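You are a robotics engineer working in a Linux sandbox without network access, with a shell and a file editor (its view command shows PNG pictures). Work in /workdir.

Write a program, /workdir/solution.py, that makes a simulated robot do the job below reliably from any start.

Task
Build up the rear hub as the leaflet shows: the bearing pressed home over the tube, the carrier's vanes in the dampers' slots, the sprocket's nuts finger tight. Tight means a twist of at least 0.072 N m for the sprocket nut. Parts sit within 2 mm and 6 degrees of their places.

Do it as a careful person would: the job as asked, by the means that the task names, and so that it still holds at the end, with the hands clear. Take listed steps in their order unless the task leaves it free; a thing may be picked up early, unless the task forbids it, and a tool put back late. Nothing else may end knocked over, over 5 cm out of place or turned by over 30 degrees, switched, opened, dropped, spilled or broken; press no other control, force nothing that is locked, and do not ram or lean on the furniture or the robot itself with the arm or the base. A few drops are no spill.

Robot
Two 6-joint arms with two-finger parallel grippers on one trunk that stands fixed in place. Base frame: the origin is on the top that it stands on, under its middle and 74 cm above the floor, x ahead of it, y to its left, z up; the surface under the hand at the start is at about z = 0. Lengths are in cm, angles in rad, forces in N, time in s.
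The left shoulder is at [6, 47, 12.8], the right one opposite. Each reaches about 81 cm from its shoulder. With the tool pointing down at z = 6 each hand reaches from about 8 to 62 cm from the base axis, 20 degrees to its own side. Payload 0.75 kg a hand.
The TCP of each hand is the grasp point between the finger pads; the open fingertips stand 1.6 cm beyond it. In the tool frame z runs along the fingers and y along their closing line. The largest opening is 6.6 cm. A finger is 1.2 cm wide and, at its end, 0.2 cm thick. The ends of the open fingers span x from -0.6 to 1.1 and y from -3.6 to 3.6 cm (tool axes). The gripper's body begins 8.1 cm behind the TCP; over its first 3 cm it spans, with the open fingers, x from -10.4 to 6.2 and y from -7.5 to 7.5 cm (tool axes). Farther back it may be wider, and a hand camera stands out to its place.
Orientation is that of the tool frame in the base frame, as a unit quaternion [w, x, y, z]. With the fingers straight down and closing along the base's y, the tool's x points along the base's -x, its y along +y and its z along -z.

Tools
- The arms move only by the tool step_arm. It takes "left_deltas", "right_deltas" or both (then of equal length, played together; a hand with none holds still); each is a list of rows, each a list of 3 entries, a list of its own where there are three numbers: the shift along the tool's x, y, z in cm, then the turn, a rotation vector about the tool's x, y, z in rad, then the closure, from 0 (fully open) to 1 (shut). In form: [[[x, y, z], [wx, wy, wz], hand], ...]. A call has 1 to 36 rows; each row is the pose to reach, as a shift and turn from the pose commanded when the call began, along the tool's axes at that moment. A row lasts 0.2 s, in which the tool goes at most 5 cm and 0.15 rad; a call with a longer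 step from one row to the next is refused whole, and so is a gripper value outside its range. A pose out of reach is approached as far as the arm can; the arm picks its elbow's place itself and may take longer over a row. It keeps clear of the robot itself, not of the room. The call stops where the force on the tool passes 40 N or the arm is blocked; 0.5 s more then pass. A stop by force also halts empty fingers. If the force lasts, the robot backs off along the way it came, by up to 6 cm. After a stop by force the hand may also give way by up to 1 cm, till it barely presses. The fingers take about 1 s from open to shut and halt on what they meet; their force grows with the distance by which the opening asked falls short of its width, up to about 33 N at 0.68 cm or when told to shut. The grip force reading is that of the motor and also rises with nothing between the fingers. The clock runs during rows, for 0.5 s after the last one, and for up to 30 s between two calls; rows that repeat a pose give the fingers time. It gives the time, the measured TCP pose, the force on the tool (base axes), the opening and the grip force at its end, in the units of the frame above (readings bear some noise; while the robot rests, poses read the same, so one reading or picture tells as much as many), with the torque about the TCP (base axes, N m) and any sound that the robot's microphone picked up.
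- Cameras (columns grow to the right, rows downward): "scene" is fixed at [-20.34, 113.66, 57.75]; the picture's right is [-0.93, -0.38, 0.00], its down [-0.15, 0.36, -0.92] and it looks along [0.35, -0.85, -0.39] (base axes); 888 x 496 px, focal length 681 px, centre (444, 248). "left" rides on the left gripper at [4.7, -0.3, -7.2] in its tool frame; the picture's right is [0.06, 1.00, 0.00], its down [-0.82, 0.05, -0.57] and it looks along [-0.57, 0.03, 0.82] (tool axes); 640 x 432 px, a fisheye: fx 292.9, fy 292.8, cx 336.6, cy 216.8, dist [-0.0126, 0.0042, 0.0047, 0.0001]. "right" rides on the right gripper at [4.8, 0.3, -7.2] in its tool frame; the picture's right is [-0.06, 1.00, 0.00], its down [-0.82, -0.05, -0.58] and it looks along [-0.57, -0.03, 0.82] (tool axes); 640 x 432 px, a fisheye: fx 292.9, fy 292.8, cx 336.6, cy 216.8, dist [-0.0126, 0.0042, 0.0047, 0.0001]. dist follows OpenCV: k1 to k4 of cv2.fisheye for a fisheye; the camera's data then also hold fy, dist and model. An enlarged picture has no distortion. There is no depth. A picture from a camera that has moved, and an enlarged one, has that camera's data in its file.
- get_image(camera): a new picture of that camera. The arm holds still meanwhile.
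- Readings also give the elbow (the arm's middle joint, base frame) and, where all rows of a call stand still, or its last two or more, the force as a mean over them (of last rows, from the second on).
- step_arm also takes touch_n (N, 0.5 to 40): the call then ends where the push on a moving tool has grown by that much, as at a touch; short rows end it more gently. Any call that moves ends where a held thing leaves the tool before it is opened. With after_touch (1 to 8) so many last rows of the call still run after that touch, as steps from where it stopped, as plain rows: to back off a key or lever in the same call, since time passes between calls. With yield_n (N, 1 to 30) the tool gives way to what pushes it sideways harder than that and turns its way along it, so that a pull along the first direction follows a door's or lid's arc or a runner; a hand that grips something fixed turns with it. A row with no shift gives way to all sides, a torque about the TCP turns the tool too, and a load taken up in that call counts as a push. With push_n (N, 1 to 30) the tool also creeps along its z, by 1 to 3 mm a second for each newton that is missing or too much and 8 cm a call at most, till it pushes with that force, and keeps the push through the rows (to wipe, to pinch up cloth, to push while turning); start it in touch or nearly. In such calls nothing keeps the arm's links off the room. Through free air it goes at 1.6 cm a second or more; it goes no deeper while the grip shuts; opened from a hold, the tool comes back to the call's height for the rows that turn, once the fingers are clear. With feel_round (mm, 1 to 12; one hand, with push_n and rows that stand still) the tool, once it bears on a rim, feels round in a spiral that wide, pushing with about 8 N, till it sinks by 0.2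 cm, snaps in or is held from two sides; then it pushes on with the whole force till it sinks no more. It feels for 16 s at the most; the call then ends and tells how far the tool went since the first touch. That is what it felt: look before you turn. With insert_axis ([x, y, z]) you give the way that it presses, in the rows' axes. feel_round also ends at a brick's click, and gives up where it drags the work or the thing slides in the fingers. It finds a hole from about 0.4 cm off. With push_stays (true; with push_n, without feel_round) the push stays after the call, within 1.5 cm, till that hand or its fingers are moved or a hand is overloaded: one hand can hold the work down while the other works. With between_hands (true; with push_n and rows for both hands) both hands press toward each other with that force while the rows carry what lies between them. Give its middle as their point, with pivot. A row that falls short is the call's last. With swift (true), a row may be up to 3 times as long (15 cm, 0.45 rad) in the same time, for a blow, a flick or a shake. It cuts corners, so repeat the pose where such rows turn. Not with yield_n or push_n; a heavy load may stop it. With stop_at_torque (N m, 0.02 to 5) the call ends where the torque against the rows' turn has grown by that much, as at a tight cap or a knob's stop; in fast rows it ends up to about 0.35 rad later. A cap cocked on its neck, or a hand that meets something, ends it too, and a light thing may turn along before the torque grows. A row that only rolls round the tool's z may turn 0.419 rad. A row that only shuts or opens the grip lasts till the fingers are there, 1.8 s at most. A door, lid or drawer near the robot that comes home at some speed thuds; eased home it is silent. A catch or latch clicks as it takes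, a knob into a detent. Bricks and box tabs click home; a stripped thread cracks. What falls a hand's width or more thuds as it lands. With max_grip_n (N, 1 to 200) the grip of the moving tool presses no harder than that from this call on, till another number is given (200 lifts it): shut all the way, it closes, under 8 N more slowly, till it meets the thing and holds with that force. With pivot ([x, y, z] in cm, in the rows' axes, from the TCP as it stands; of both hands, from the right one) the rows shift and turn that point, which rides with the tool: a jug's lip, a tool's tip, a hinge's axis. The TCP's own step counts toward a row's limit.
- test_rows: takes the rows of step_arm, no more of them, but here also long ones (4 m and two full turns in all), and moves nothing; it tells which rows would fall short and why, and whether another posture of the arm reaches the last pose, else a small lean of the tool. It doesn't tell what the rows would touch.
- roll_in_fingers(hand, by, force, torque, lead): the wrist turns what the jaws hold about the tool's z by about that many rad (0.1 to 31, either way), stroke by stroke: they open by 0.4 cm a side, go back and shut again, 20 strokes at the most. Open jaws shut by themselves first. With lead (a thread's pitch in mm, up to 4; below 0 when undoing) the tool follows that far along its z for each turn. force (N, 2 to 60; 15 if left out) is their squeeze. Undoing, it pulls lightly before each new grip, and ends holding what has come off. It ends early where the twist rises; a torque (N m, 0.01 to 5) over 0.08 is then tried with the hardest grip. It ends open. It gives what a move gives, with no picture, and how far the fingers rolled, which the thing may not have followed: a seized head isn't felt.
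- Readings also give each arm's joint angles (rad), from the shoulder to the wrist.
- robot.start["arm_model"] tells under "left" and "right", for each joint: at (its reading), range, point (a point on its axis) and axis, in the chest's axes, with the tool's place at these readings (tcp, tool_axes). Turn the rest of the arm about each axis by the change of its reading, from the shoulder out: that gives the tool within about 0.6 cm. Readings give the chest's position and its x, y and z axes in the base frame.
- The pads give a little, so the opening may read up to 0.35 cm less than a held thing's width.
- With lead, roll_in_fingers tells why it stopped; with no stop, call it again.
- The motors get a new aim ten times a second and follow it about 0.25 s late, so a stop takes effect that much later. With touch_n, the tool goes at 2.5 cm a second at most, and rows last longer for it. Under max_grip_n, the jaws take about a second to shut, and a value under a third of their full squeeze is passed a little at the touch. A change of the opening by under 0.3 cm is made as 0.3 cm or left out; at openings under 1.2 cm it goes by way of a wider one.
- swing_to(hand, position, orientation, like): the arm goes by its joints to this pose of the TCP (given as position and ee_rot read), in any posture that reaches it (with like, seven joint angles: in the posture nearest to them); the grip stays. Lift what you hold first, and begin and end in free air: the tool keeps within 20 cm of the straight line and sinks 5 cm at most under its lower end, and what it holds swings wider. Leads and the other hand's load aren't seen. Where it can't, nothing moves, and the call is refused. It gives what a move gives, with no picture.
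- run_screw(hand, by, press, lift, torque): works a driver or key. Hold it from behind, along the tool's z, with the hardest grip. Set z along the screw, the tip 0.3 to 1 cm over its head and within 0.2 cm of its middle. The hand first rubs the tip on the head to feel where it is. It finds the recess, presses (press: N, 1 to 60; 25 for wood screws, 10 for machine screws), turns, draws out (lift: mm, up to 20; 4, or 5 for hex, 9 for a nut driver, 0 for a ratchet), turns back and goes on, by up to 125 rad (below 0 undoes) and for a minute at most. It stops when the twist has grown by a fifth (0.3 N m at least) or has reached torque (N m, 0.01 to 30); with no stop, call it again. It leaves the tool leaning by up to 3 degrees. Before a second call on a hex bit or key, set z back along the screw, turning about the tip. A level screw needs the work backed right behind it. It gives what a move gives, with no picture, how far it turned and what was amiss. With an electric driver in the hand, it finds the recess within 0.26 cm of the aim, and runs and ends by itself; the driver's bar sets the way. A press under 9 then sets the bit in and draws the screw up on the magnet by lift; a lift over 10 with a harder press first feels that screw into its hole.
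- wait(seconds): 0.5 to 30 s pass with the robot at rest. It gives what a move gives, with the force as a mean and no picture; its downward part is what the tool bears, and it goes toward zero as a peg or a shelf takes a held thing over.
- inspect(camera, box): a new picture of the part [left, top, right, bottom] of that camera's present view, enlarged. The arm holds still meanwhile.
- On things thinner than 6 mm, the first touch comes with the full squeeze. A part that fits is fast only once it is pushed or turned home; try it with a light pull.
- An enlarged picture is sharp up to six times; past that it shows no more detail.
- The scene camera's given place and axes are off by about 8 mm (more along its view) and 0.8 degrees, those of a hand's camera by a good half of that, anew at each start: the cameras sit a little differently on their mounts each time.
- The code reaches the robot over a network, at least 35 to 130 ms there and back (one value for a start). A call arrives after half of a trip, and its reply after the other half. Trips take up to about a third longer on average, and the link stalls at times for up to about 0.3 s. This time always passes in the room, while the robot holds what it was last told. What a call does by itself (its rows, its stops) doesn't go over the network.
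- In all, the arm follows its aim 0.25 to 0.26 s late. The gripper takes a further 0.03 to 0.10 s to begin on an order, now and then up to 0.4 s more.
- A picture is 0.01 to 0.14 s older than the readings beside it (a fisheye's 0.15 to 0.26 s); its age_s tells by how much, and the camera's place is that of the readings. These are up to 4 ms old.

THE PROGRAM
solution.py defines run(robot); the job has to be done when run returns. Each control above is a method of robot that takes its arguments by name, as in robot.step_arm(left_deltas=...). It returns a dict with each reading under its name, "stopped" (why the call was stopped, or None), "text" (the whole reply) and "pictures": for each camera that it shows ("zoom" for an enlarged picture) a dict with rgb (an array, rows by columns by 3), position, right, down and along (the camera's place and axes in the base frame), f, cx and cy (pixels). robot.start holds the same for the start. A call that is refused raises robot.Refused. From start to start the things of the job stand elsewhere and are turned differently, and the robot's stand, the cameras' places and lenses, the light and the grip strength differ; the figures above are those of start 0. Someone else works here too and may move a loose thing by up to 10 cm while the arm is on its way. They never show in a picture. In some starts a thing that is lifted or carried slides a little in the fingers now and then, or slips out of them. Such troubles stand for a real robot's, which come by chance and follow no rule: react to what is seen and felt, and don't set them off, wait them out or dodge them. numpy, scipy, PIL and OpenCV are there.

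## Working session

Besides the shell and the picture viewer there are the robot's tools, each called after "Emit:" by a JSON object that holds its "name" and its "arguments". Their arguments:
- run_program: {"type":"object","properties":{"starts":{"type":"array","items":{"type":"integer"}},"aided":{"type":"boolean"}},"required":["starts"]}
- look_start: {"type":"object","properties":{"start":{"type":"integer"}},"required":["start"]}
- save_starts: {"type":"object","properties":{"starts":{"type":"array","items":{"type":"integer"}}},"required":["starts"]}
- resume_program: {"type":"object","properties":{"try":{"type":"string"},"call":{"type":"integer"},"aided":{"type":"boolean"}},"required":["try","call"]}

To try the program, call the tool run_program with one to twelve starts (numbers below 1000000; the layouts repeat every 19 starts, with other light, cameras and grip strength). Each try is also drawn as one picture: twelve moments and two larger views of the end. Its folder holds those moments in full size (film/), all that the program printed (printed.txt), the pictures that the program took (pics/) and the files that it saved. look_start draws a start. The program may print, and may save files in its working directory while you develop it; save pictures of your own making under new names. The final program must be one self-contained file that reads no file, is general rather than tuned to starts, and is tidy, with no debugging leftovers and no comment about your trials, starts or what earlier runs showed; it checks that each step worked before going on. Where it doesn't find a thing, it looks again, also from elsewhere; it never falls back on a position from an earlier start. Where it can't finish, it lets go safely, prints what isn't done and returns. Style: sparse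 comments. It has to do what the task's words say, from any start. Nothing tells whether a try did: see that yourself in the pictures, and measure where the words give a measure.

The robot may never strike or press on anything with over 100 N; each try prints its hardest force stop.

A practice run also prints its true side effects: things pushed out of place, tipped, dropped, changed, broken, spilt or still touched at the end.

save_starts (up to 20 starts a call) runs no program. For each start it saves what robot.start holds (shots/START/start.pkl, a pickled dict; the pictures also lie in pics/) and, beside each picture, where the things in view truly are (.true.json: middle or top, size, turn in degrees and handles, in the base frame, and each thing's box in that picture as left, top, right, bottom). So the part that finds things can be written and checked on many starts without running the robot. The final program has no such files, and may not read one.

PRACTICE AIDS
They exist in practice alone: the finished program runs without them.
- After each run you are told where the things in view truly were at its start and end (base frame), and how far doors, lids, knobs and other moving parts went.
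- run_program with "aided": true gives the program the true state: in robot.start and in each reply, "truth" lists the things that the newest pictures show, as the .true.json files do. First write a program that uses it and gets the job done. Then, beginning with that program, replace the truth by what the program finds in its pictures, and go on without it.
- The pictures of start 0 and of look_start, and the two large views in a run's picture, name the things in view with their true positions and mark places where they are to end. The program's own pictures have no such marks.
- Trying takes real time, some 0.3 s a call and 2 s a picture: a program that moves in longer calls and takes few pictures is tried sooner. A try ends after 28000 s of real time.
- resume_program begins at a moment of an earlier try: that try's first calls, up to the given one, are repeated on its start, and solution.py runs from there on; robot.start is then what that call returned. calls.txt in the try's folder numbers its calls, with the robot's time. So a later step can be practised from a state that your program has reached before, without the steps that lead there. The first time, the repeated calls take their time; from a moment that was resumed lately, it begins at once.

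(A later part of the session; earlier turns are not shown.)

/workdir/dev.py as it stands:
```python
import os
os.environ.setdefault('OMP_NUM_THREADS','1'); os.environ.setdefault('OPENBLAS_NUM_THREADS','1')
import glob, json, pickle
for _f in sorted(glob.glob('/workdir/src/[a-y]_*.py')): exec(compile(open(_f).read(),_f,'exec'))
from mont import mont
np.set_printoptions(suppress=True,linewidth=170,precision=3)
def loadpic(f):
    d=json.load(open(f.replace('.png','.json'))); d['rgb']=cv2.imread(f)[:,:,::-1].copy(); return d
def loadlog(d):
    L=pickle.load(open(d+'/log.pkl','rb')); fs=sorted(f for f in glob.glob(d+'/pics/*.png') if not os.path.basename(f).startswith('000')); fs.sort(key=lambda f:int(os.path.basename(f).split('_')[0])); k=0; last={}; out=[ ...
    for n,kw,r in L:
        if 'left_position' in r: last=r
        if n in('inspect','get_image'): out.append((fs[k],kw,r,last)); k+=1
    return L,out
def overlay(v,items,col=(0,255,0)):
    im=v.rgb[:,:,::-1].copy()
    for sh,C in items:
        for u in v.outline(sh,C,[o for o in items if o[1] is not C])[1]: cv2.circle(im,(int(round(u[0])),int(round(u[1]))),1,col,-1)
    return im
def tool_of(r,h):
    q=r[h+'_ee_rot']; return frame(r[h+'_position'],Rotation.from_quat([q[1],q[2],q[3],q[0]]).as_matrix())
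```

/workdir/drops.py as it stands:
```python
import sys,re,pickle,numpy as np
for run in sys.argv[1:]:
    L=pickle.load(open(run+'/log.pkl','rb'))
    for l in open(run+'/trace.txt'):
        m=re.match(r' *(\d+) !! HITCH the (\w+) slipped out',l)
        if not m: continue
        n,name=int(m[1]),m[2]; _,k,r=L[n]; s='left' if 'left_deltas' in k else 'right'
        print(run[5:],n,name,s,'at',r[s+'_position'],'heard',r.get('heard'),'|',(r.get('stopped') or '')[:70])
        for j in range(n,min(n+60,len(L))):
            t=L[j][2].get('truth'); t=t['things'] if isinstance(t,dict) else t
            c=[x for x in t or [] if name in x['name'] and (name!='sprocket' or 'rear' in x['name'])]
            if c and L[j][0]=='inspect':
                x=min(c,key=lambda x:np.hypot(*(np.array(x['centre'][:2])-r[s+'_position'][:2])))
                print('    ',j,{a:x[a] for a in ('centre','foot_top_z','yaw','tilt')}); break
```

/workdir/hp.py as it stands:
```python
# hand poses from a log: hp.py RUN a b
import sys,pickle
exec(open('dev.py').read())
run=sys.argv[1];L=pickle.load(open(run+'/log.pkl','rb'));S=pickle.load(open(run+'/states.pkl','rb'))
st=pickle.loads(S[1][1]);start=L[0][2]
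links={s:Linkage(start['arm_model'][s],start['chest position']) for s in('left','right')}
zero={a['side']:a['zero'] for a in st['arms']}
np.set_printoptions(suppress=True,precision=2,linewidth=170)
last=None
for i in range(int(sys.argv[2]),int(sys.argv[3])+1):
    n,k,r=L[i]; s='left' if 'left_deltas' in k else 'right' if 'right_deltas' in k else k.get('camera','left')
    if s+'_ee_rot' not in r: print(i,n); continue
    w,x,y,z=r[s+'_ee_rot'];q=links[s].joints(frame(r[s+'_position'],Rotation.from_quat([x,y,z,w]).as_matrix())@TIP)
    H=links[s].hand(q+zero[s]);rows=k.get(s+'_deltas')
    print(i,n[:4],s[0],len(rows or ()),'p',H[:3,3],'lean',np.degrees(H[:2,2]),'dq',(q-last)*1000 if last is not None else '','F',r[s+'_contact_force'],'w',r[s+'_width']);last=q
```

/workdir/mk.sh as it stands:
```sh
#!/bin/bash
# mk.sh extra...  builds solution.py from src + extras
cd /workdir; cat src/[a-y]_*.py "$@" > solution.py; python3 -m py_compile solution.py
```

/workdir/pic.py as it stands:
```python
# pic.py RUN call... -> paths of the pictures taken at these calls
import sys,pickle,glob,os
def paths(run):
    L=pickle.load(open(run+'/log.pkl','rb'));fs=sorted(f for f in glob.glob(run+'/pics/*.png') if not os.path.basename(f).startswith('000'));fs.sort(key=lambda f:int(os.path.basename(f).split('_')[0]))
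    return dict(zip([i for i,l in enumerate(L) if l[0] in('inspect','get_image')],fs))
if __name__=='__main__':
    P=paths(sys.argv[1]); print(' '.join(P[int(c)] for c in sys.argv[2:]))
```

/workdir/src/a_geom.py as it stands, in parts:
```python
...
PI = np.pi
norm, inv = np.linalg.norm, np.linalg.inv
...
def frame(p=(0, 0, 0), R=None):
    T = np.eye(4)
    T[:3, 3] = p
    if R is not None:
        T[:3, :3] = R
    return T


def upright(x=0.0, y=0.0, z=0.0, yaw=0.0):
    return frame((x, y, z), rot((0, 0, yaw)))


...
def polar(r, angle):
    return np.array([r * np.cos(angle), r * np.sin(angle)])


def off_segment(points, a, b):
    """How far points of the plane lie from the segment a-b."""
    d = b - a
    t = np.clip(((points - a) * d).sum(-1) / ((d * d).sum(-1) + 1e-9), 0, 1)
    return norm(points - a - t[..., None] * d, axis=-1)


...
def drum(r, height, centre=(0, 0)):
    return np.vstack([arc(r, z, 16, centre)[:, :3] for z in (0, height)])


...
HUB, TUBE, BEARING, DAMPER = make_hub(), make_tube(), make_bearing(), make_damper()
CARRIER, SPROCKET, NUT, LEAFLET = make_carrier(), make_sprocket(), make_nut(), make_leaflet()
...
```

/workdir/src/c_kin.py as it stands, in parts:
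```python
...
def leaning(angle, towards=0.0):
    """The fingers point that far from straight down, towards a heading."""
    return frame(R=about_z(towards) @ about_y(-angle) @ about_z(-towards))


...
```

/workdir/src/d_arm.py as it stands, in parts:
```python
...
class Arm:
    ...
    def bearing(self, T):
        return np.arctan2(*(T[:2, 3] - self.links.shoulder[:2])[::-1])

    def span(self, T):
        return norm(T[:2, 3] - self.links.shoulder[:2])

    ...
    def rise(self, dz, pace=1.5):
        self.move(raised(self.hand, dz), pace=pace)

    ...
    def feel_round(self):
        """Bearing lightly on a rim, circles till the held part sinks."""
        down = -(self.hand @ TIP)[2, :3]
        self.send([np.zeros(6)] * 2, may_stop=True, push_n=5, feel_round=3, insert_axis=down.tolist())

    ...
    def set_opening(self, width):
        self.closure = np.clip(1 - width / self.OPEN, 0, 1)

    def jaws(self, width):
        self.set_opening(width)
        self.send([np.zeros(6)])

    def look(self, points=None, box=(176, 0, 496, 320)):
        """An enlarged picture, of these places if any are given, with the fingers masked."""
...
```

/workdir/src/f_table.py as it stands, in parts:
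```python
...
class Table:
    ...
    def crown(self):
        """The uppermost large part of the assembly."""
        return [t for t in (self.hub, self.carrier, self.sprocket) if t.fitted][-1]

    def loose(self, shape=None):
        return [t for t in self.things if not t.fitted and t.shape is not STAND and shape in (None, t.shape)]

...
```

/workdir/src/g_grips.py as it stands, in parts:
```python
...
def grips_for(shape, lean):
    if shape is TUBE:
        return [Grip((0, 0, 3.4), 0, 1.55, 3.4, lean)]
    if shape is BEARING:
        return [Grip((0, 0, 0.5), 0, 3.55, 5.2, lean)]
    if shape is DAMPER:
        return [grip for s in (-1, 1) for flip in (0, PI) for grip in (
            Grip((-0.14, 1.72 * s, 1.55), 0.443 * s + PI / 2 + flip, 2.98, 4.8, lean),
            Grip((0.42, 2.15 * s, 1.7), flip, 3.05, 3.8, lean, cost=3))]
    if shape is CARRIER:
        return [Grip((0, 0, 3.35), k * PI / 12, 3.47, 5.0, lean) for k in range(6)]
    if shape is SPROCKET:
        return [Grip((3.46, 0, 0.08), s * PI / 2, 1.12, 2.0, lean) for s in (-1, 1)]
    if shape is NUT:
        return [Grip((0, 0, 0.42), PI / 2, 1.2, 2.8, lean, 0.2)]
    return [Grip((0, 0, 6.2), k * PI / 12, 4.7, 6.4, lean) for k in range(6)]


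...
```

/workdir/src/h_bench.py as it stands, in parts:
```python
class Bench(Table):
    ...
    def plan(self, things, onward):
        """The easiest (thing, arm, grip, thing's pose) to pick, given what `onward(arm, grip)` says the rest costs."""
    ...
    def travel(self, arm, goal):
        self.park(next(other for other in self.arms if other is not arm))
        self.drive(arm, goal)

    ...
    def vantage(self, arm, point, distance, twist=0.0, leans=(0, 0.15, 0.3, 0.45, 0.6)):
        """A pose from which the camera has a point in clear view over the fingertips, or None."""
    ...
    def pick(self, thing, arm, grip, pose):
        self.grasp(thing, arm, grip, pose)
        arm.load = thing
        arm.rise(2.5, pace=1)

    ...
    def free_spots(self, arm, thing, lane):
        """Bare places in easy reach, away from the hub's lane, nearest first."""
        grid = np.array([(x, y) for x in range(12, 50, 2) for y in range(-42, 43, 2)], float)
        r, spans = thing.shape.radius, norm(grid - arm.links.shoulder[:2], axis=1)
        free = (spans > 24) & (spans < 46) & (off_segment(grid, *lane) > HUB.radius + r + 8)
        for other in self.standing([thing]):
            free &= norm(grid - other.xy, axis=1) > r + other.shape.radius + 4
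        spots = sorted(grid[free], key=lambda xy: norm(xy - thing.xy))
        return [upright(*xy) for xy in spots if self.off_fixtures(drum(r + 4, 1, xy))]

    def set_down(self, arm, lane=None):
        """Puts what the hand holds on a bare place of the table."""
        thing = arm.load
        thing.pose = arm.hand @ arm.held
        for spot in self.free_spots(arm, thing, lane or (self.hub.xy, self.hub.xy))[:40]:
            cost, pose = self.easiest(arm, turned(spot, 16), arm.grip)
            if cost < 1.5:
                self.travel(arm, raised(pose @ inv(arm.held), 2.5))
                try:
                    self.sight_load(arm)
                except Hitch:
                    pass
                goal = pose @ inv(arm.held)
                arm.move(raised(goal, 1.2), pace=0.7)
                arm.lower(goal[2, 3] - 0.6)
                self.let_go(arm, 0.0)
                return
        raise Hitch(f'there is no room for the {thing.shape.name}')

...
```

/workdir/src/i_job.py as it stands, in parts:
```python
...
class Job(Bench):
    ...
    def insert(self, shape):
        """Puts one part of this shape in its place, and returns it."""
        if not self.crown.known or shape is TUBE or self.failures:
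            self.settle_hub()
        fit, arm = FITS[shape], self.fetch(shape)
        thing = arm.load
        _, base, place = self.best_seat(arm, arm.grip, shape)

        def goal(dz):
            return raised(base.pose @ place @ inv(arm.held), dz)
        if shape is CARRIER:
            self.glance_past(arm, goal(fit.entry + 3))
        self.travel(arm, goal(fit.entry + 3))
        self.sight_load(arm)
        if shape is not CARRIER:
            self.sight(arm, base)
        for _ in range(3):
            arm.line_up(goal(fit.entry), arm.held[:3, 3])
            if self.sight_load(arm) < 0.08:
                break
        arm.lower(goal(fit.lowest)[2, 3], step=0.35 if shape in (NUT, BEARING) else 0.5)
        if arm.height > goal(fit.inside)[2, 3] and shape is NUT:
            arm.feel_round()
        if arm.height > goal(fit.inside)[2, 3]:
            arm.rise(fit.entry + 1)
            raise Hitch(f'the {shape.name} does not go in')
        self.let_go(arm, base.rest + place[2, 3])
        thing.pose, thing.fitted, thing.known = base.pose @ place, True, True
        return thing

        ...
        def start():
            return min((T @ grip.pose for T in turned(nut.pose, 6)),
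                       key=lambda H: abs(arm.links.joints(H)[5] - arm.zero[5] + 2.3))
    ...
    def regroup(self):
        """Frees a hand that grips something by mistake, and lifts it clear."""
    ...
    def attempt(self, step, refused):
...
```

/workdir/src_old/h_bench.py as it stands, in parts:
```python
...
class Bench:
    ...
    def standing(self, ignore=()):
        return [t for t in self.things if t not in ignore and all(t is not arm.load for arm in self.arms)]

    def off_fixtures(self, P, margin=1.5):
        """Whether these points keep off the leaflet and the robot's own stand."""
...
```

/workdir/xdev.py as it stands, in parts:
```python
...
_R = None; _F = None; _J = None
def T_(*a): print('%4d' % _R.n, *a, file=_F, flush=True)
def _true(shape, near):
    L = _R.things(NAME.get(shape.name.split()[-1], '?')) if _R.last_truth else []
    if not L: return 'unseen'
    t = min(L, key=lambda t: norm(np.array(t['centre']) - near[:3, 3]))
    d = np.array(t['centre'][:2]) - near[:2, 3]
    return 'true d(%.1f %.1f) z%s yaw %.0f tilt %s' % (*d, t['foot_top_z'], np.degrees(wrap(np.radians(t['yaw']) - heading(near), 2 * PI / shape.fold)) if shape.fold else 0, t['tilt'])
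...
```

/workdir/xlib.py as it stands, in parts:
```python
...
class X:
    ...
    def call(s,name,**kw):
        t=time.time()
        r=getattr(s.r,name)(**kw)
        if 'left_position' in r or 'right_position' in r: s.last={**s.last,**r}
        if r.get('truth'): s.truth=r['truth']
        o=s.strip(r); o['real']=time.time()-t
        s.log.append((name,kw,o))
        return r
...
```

View /workdir/tmp/a.png

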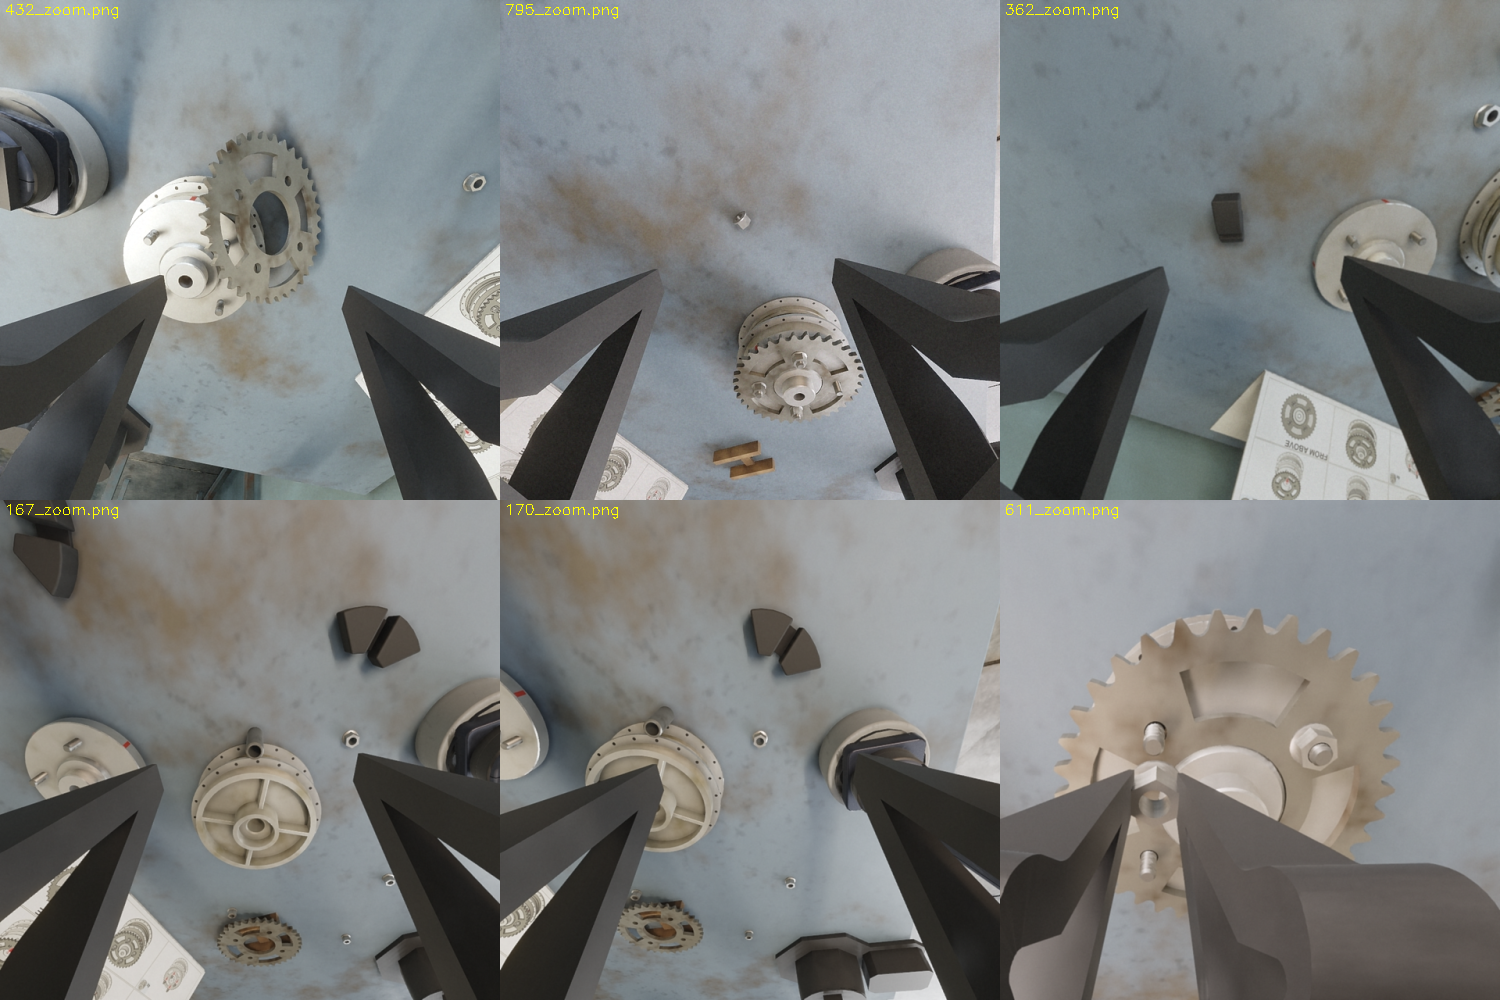

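```bash
cd /workdir
for s in 228 234 237 239 233 236 232; do grep -B3 "does not go in" runs/028_start$s/trace.txt | grep -v "^--" | cut -c1-150 | grep -v match | sed "s/^/$s /"; done; echo; grep -B4 -A12 -m1 "not got the sprocket" runs/028_start232/trace.txt | cut -c1-150; grep -B3 -A1 "not got the" runs/028_start235/trace.txt | cut -c1-150
```

```text
228  156    held 0.79/0.79 slid 0.00 [0.29 0.17 -0.02 deg | -0.02 0.03 0.10] w 1.55 true d(-0.1 0.3) z[6.1, 11.0] yaw 0 tilt 0
228  157    lower True left 2.61 push 6.0
228  158 !! HITCH the tube does not go in
234  426    held 0.75/0.75 slid 0.02 [-0.50 -0.04 0.06 deg | 0.03 -0.04 -0.02] w 1.52 true d(0.3 -0.0) z[6.4, 11.2] yaw 0 tilt 1
234  428    lower True left 2.52 push 6.8
234  429 !! HITCH the tube does not go in
234  487    held 0.74/0.74 slid 0.01 [0.03 -0.68 0.00 deg | -0.21 -0.00 -0.13] w 3.50 true d(0.4 -0.2) z[7.3, 8.5] yaw 0 tilt 0
234  489    lower True left 0.37 push 6.5
234  490 !! HITCH the bearing does not go in
234  503    held 0.71/0.71 slid 0.00 [0.07 -0.85 0.00 deg | -0.21 0.00 -0.14] w 3.50 true d(0.3 -0.2) z[7.1, 8.4] yaw 0 tilt 1
234  504    lower True left 0.48 push 7.5
234  505 !! HITCH the bearing does not go in
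234  731    held 0.84/0.84 slid 0.03 [-0.16 -1.20 -0.85 deg | 0.04 0.06 -0.02] w 1.16 true d(0.3 -0.0) z[10.0, 10.7] yaw 0 tilt 0
234  734    lower True left 0.65 push -0.9
234  735 !! HITCH the sprocket does not go in
237  134    held 0.73/0.73 slid 0.01 [0.01 -0.25 0.00 deg | -0.00 -0.00 0.09] w 3.60 true d(-0.2 0.2) z[7.4, 8.7] yaw 0 tilt 1
237  136    lower True left 0.35 push 4.6
237  137 !! HITCH the bearing does not go in
239  151    held 0.82/0.82 slid 0.01 [-0.47 0.08 -0.00 deg | -0.20 -0.03 -0.04] w 1.59 true d(-1.0 0.1) z[6.2, 11.1] yaw 0 tilt 0
239  152    lower True left 2.77 push 7.0
239  153 !! HITCH the tube does not go in
239  162    held 0.80/0.80 slid 0.01 [-0.39 0.05 -0.01 deg | -0.20 -0.02 -0.04] w 1.59 true d(-0.9 0.1) z[6.1, 10.9] yaw 0 tilt 0
239  163    lower True left 2.63 push 7.1
239  164 !! HITCH the tube does not go in
239  351    held 0.74/0.75 slid 0.04 [-0.03 0.11 0.07 deg | -0.03 -0.05 0.11] w 3.46 true d(-1.0 0.1) z[9.5, 14.4] yaw -0 tilt 1
239  357    held 0.76/0.76 slid 0.01 [-0.07 0.17 0.07 deg | -0.03 -0.05 0.11] w 3.46 true d(-1.0 0.0) z[7.6, 12.3] yaw 0 tilt 0
239  360    lower True left 1.39 push 0.3
239  361 !! HITCH the carrier does not go in
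233  221    held 0.59/0.59 slid 0.02 [-0.02 1.31 0.05 deg | -0.18 -0.03 0.21] w 3.55 true d(0.7 -0.0) z[7.1, 8.4] yaw 0 tilt 1
233  223    lower True left 0.37 push 6.5
233  224 !! HITCH the bearing does not go in
236  356    held 0.76/0.76 slid 0.04 [-0.41 -1.18 -2.15 deg | 0.05 0.05 -0.15] w 1.16 true d(0.5 0.4) z[10.1, 10.9] yaw 1 tilt 0
236  358    lower True left 1.25 push -0.4
236  359 !! HITCH the sprocket does not go in
232  435    held 0.73/0.73 slid 0.05 [-0.87 -1.30 -2.21 deg | 0.05 0.04 -0.09] w 1.15 true d(-0.7 0.2) z[9.9, 10.6] yaw 0 tilt 0
232  436    lower True left 1.24 push 4.6
232  437 !! HITCH the sprocket does not go in

 398 STEP 9 t 582
 398  GRASP sprocket left (40.29 25.81 2.20 | -0.0 tilt 0.0) span 40 cost 0.0 q5 -0.5
 401    match l sprocket 0.81 n337 [0.12 -0.22 0.01 deg | 0.01 0.04 0.03] true d(-0.8 0.2) z[2.2, 2.8] yaw 0 tilt 0
 407    lower False left -0.02 push 0.0
 408 !! HITCH the fingers have not got the sprocket
 410    lane (array([20.459,  0.222]), array([20.459,  0.222])) []
 410  GRASP sprocket left (40.30 25.85 2.23 | -0.0 tilt 0.0) span 40 cost 0.0 q5 -0.5
 412    match l sprocket 0.82 n348 [0.09 -0.15 -0.31 deg | -0.09 0.13 0.02] true d(-0.7 0.2) z[2.2, 2.8] yaw 0 tilt 0
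 418    lower False left -0.10 push 1.8
 419    grasped w 1.37 push 6.3 [0.00 0.00 0.00 deg | 0.00 -0.04 0.20]
 420 !! HITCH stopped in row 3 (left hand): the force on the tool passed its limit at 54 N (the readings are from after the stop); the commanded pose 
 421 !! HITCH stopped in row 3 (left hand): the force on the tool passed its limit at 46 N (the readings are from after the stop); the commanded pose 
 422 !! HITCH stopped in row 3 (left hand): the force on the tool passed its limit at 55 N (the readings are from after the stop); the commanded pose 
 423    lane (array([20.459,  0.222]), array([20.459,  0.222])) []
 425    held 0.74/0.75 slid 0.61 [-0.97 -1.15 -2.07 deg | 0.06 0.04 -0.08] w 1.15 true d(-0.8 0.2) z[12.1, 13.5] yaw 0 tilt 2
 426    match l carrier 0.73 n154 [0.01 -0.44 0.22 deg | -0.07 -0.23 -0.35] true d(-0.8 0.2) z[5.4, 10.0] yaw 0 tilt 0
 435    held 0.73/0.73 slid 0.05 [-0.87 -1.30 -2.21 deg | 0.05 0.04 -0.09] w 1.15 true d(-0.7 0.2) z[9.9, 10.6] yaw 0 tilt 0
 331  GRASP sprocket left (34.92 30.93 2.20 | -0.6 tilt 0.0) span 33 cost 0.0 q5 -0.4
 334    match l sprocket 0.91 n320 [0.00 0.10 -0.03 deg | 0.03 -0.02 -0.03] true d(-0.4 0.1) z[2.2, 2.8] yaw 1 tilt 0
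 341    lower False left -0.06 push 0.6
 342 !! HITCH the fingers have not got the sprocket
 344    lane (array([20.978,  0.081]), array([20.978,  0.081])) []
--
 409    lower False left -0.14 push 1.3
 411    roll 5.00 q5 2.84 z 9.36 Mz 0.00 w 1.22 [-1.4, 2.6, 5.5] 
 413    lower False left -0.41 push 0.5
 414 !! HITCH the fingers have not got the nut
 416    lane (array([20.796,  0.285]), array([20.796,  0.285])) []
```

```bash
cd /workdir && python3 hp.py runs/028_start232 400 424 | cut -c1-150; python3 hp.py runs/028_start235 334 342 | cut -c1-150;  python3 hp.py runs/028_start235 405 414 | cut -c1-150
```

```text
400 step l 11 p [40.51 29.4   8.82] lean [ 0.98 -0.46] dq  F [-2.0, 0.8, -0.1] w 2.02
401 inspect
402 step l 2 p [40.85 30.03  5.85] lean [ 0.05 -0.16] dq [  16.93   29.33   66.7     3.   -113.02   23.3 ] F [-0.1, 0.6, 1.5] w 2.02
403 step l 6 p [40.71 29.26  3.69] lean [-0.16 -0.1 ] dq [-19.62  37.92  25.77   0.81 -67.24 -22.8 ] F [-0.1, -0.1, 1.2] w 2.02
404 step l 2 p [40.6  29.33  3.44] lean [-0.16 -0.11] dq [ 0.27  0.55  8.88  0.26 -9.43 -0.26] F [0.5, -0.3, 1.7] w 2.02
405 step l 3 p [40.52 29.38  2.81] lean [-0.17 -0.13] dq [ -0.19   8.12  12.32   0.61 -20.45   0.63] F [0.9, 0.2, 1.2] w 2.02
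406 step l 3 p [40.44 29.4   2.39] lean [-0.07 -0.14] dq [ -0.01   6.23   7.09  -0.79 -11.58  -0.12] F [0.2, 0.0, 1.0] w 2.02
407 step l 2 p [40.42 29.41  2.29] lean [ 0.05 -0.14] dq [ 0.51  2.18  0.64 -1.12 -1.07 -0.98] F [0.1, -0.2, 0.0] w 2.02
408 step l 1 p [40.43 29.49  2.25] lean [ 0.15 -0.14] dq [ 2.44  0.92  0.21 -1.    0.51  2.96] F [-1.7, 2.3, 3.2] w 1.39
409 step l 1 p [40.43 29.47  2.2 ] lean [ 0.15 -0.14] dq [-0.46  1.16  0.2   0.01 -1.34 -0.52] F [0.5, 0.1, 1.1] w 2.4
410 step l 3 p [40.53 29.35  5.36] lean [-0.14  0.07] dq [ -1.18 -52.23 -44.    -1.03  90.02   1.09] F [0.0, 0.0, -2.5] w 2.4
411 step l 4 p [40.56 29.29  9.41] lean [0.25 0.19] dq [  1.92 -49.01 -78.19  -5.41 132.29   5.16] F [0.4, -0.4, -2.1] w 1.99
412 inspect
413 step l 2 p [40.83 29.97  5.86] lean [ 0.04 -0.04] dq [  15.62   43.72   67.29    5.7  -112.4    14.99] F [-0.4, -1.0, 1.2] w 1.99
414 step l 6 p [40.48 29.54  3.53] lean [-0.05 -0.33] dq [-16.93  33.84  38.84   6.1  -71.81 -14.9 ] F [-0.4, -0.2, 1.4] w 1.99
415 step l 2 p [40.43 29.48  3.3 ] lean [-0.05 -0.34] dq [-1.95  3.5   3.68  0.05 -7.04 -4.29] F [0.7, -0.8, 2.0] w 1.99
416 step l 2 p [40.51 29.45  3.27] lean [-0.28 -0.23] dq [ 0.07  0.08  0.91  0.36 -5.45 -0.26] F [0.5, -0.5, 1.5] w 1.99
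417 step l 3 p [40.47 29.44  2.7 ] lean [-0.29 -0.25] dq [ -0.71   9.1    8.55   0.5  -17.59  -1.76] F [0.5, 0.0, 1.4] w 1.99
418 step l 2 p [40.47 29.46  2.22] lean [-0.3  -0.27] dq [  0.11   8.23   6.41   0.47 -14.62  -0.8 ] F [0.3, 0.5, 1.8] w 1.99
419 step l 1 p [40.44 29.47  2.14] lean [-0.3  -0.27] dq [-0.13  0.6   2.27  0.09 -2.86 -0.31] F [1.3, -0.3, 6.3] w 1.37
420 step l 4 p [40.42 29.47  2.19] lean [ 0.13 -0.03] dq [ 3.9   1.49 -4.37 -8.6   7.63  8.7 ] F [0.9, -1.5, -7.9] w 1.39
421 step l 3 p [40.42 29.48  2.19] lean [ 0.04 -0.26] dq [-2.28  0.18 -0.12  5.01  0.35 -6.93] F [0.7, -0.5, -3.5] w 1.39
422 step l 3 p [40.46 29.49  2.48] lean [ 0.28 -0.35] dq [ 1.12 -1.74 -8.68 -0.51 14.78  3.92] F [-0.1, -0.1, -1.8] w 1.15
423 step l 3 p [40.09 29.68  4.53] lean [ 1.15 -0.81] dq [ -0.26 -35.67 -25.7    0.1   78.51  -1.3 ] F [1.0, 0.6, -7.1] w 1.15
424 step l 17 p [23.99  1.49 12.55] lean [-1.15 -1.1 ] dq [-733.85  258.28 -684.59   21.8   412.92  400.4 ] F [-0.6, 4.1, -5.3] w 1.15
334 inspect
335 step l 2 p [35.64 34.88  5.69] lean [ 0.11 -0.26] dq  F [1.0, -0.6, 2.0] w 1.98
336 step l 6 p [35.1  34.43  3.71] lean [-0.11 -0.22] dq [-20.23  25.65  46.06   1.21 -75.45 -26.07] F [1.6, 0.5, 2.0] w 1.98
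337 step l 2 p [35.21 34.23  3.33] lean [-0.34  0.37] dq [  0.82   8.33   4.87  -9.59 -20.95   0.97] F [0.4, 0.0, 1.4] w 1.98
338 step l 2 p [35.33 34.51  3.13] lean [-0.44  0.36] dq [ 9.12  3.24  3.96  0.87 -8.72  4.97] F [1.8, 0.0, 1.1] w 1.98
339 step l 2 p [35.21 34.38  3.05] lean [-0.33  0.37] dq [-4.69  0.92  2.17 -1.19 -1.45 -3.9 ] F [1.2, -0.8, 1.6] w 1.98
340 step l 3 p [35.17 34.39  2.55] lean [-0.43  0.4 ] dq [ -0.3    8.56   9.53   0.27 -19.91   0.37] F [0.4, 0.4, 1.4] w 1.98
341 step l 2 p [35.2  34.39  2.19] lean [-0.42  0.31] dq [ -0.5    8.95   3.24   1.79 -11.4   -1.08] F [0.3, 0.4, 0.6] w 1.98
342 step l 1 p [35.17 34.51  2.12] lean [-0.19  0.19] dq [2.82 2.15 0.17 0.3  2.27 2.64] F [-0.9, 1.6, 3.1] w 1.38
405 step l 2 p [24.84 -1.45 10.42] lean [-0.08  0.1 ] dq  F [0.9, -1.0, 1.0] w 2.62
406 step l 2 p [24.89 -1.52 10.4 ] lean [-0.19  0.3 ] dq [ 0.27 -0.11  0.78  0.44 -4.58  3.09] F [-0.2, -1.5, 0.3] w 2.62
407 step l 3 p [24.96 -1.6  10.12] lean [-0.24  0.4 ] dq [ 0.58  3.53  3.21  0.18 -8.69  0.94] F [0.2, -0.8, 0.8] w 2.62
408 step l 3 p [25.08 -1.6   9.87] lean [-0.39  0.7 ] dq [  1.99  -2.69  13.27   0.55 -16.45   2.6 ] F [0.7, -1.2, 1.1] w 2.62
409 step l 2 p [25.05 -1.54  9.46] lean [-0.29  0.49] dq [ 0.06  2.08  9.83 -0.4  -7.91  0.56] F [-1.0, 0.1, 1.3] w 2.62
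410 step l 1 p [25.02 -1.54  9.44] lean [-0.24  0.38] dq [-0.37  1.94 -2.67 -0.14  2.81  4.02] F [0.4, -0.6, 4.4] w 1.22
411 step l 25 p [24.94 -1.6   9.36] lean [-0.13  0.45] dq [  -1.09    1.12    0.79   -2.07   -2.25 4990.9 ] F [-1.4, 2.6, 5.5] w 1.22
412 step l 1 p [25.07 -1.56  9.36] lean [-0.44  0.34] dq [ 0.26  0.21 -0.2   5.67 -0.28 -0.23] F [-1.3, 1.8, 0.3] w 2.59
413 step l 16 p [25.15 -1.45  8.96] lean [-0.09  0.27] dq [    4.45     1.56    10.57    -5.25    -8.77 -5219.06] F [1.1, -1.5, 0.5] w 2.59
414 step l 1 p [25.17 -1.31  8.96] lean [ 0.   -0.07] dq [ 1.09  0.44 -0.68  0.7   6.39 -6.36] F [0.0, 0.0, 4.9] w 1.57
```

```bash
cd /workdir
grep -B5 -A6 "hub is not where" runs/028_start232/trace.txt | cut -c1-150
cat > x11.py <<'E'

# ---- dataset of drops (dev only)
def _collect(robot):
    job = Job(robot); job.attempt(job.survey, robot.Refused)
    seed = int(abs(robot.start['left_position'][0] * 100 + robot.start['right_position'][1] * 1000 + robot.start['left_joint angles'][1] * 1e4)); rng = np.random.default_rng(seed)
    stage = int(abs(robot.start['pictures']['scene']['position'][0] * 100)) % 4
    job.attempt(job.settle_hub, robot.Refused)
    fits = [[], [DAMPER] * 2, [DAMPER] * 4 + [CARRIER], [DAMPER, DAMPER, CARRIER, SPROCKET]][stage]
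    drops = [[(TUBE, 4), (DAMPER, 5), (BEARING, 5), (DAMPER, 8), (NUT, 16), (DAMPER, 9), (CARRIER, 9)],
             [(DAMPER, 4), (TUBE, 16), (DAMPER, 7), (NUT, 16), (BEARING, 8), (CARRIER, 6)],
             [(NUT, 16), (TUBE, 16), (NUT, 16), (SPROCKET, 6)],
             [(NUT, 5), (NUT, 5), (NUT, 6), (DAMPER, 9), (DAMPER, 9), (NUT, 4)]][stage]
    for s in fits: job.attempt(lambda: job.insert(s), robot.Refused)
    out = []
    for shape, r in drops:
        try:
            job.failures = 0
            ts = [t for t in job.loose(shape) if t.known]
            way = ts and job.plan(ts, lambda arm, grip: 0.1 * arm.span(job.hub.pose))
            if not way: continue
            thing, arm = way[:2]; job.pick(*way)
            xy = job.hub.xy + polar(r * rng.uniform(0.5, 1.1), arm.bearing(job.hub.pose) + PI + rng.uniform(-1.5, 1.5))
            H = leaning(rng.uniform(0, 0.3), rng.uniform(0, 6.3)) @ upright(yaw=arm.bearing(job.hub.pose))
            H = frame((*xy, job.crown.top + 2.5 + 0.3 * shape.radius) - (H @ arm.held)[:3, 3]) @ H
            job.travel(arm, H); thing.pose = arm.hand @ arm.held; arm.load = None; thing.known = False
            arm.jaws(arm.OPEN if shape is not SPROCKET else 2.2); arm.rise(4); arm.set_opening(arm.OPEN)
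            point = np.r_[thing.xy, 4]; views = []
            for twist, leans in ((0, (0, .15, .3, .45)), (2.1, (0, .15, .3, .45)), (-2.1, (0, .15, .3, .45)), (0, (0.5, 0.4))):
                V = job.vantage(arm, point, 27, twist, leans)
                if V is not None:
                    job.travel(arm, V); v = arm.look(box=(166, 0, 506, 340)); v.arm = None
                    views.append(dict(rgb=v.rgb, f=v.f, centre=v.centre, pose=v.pose, free=np.packbits(v.free), truth=_R.last_truth))
            out.append(dict(shape=shape.name, drop=thing.pose, views=views, known=[(t.shape.name, t.pose, t.fitted) for t in job.standing()], leaflet=job.leaflet))
            T_('DROP', shape.name, len(views), _true(shape, thing.pose)); _pk.dump(out, open('drops.pkl', 'wb'))
        except (Hitch, robot.Refused):
            job.failures = 1
            try: job.regroup(); [job.set_down(a) for a in job.arms if a.load]
            except Exception: pass
    print('stage', stage, len(out))
_run = _collect
E
python3 - <<'E'
def sub(f,a,b):
    s=open(f).read(); assert s.count(a)==1,(f,a,s.count(a)); open(f,'w').write(s.replace(a,b))
sub('src/i_job.py',' and shape is NUT:\n            arm.feel_round()',':\n            arm.feel_round()')
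sub('src/g_grips.py','(3.46, 0, 0.08)','(3.46, 0, 0.2)')
s=open('src/h_bench.py').read()
a=s.index('        r, spans = thing.shape.radius'); b=s.index('    def set_down')
s=s[:a]+'''        r, spans = thing.shape.radius, norm(grid - arm.links.shoulder[:2], axis=1)
        room = off_segment(grid, *lane) - HUB.radius - r - 4
        for other in self.standing([thing]):
            room = np.minimum(room, norm(grid - other.xy, axis=1) - r - other.shape.radius)
        cost = norm(grid - thing.xy, axis=1) + 10 * np.maximum(4.5 - room, 0) + 6 * np.maximum(abs(spans - 35) - 11, 0)
        return [upright(*grid[i]) for i in np.argsort(cost) if room[i] > 1 and self.off_fixtures(drum(r + 4, 1, grid[i]))]

'''+s[b:]
open('src/h_bench.py','w').write(s)
E
./mk.sh devrobot.py xdev.py x11.py
```

```text
 147    match l tube 0.65 n106 [0.02 -0.44 0.00 deg | -0.08 -0.23 0.13] true d(-0.9 -0.1) z[0.0, 4.8] yaw 0 tilt 0
 154    lower False left -0.02 push 0.2
 155    grasped w 1.58 push 8.2 [0.00 0.00 0.00 deg | 0.08 0.00 0.07]
 158    held 0.68/0.68 slid 0.09 [-0.35 -0.52 0.00 deg | 0.10 -0.03 -0.00] w 1.58 true d(-0.7 0.1) z[8.6, 13.4] yaw 0 tilt 1
 159    match l hub 0.08 n308 [-0.01 0.02 2.27 deg | -1.30 -0.94 0.20] true d(-5.9 5.7) z[0.0, 7.1] yaw -2 tilt 0
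 159 !! HITCH the hub is not where it was
 159  LOOK FOR hub
 162    stock 1 missing []
 162    lane (array([18.178,  2.992]), array([21.,  0.])) []
 162  SET DOWN tube
 165    held 0.72/0.72 slid 0.01 [-0.24 -0.53 0.00 deg | 0.11 -0.02 -0.01] w 1.58 true d(-0.5 0.1) z[2.0, 6.9] yaw 0 tilt 2
 168    lower True left 0.88 push 9.3
```

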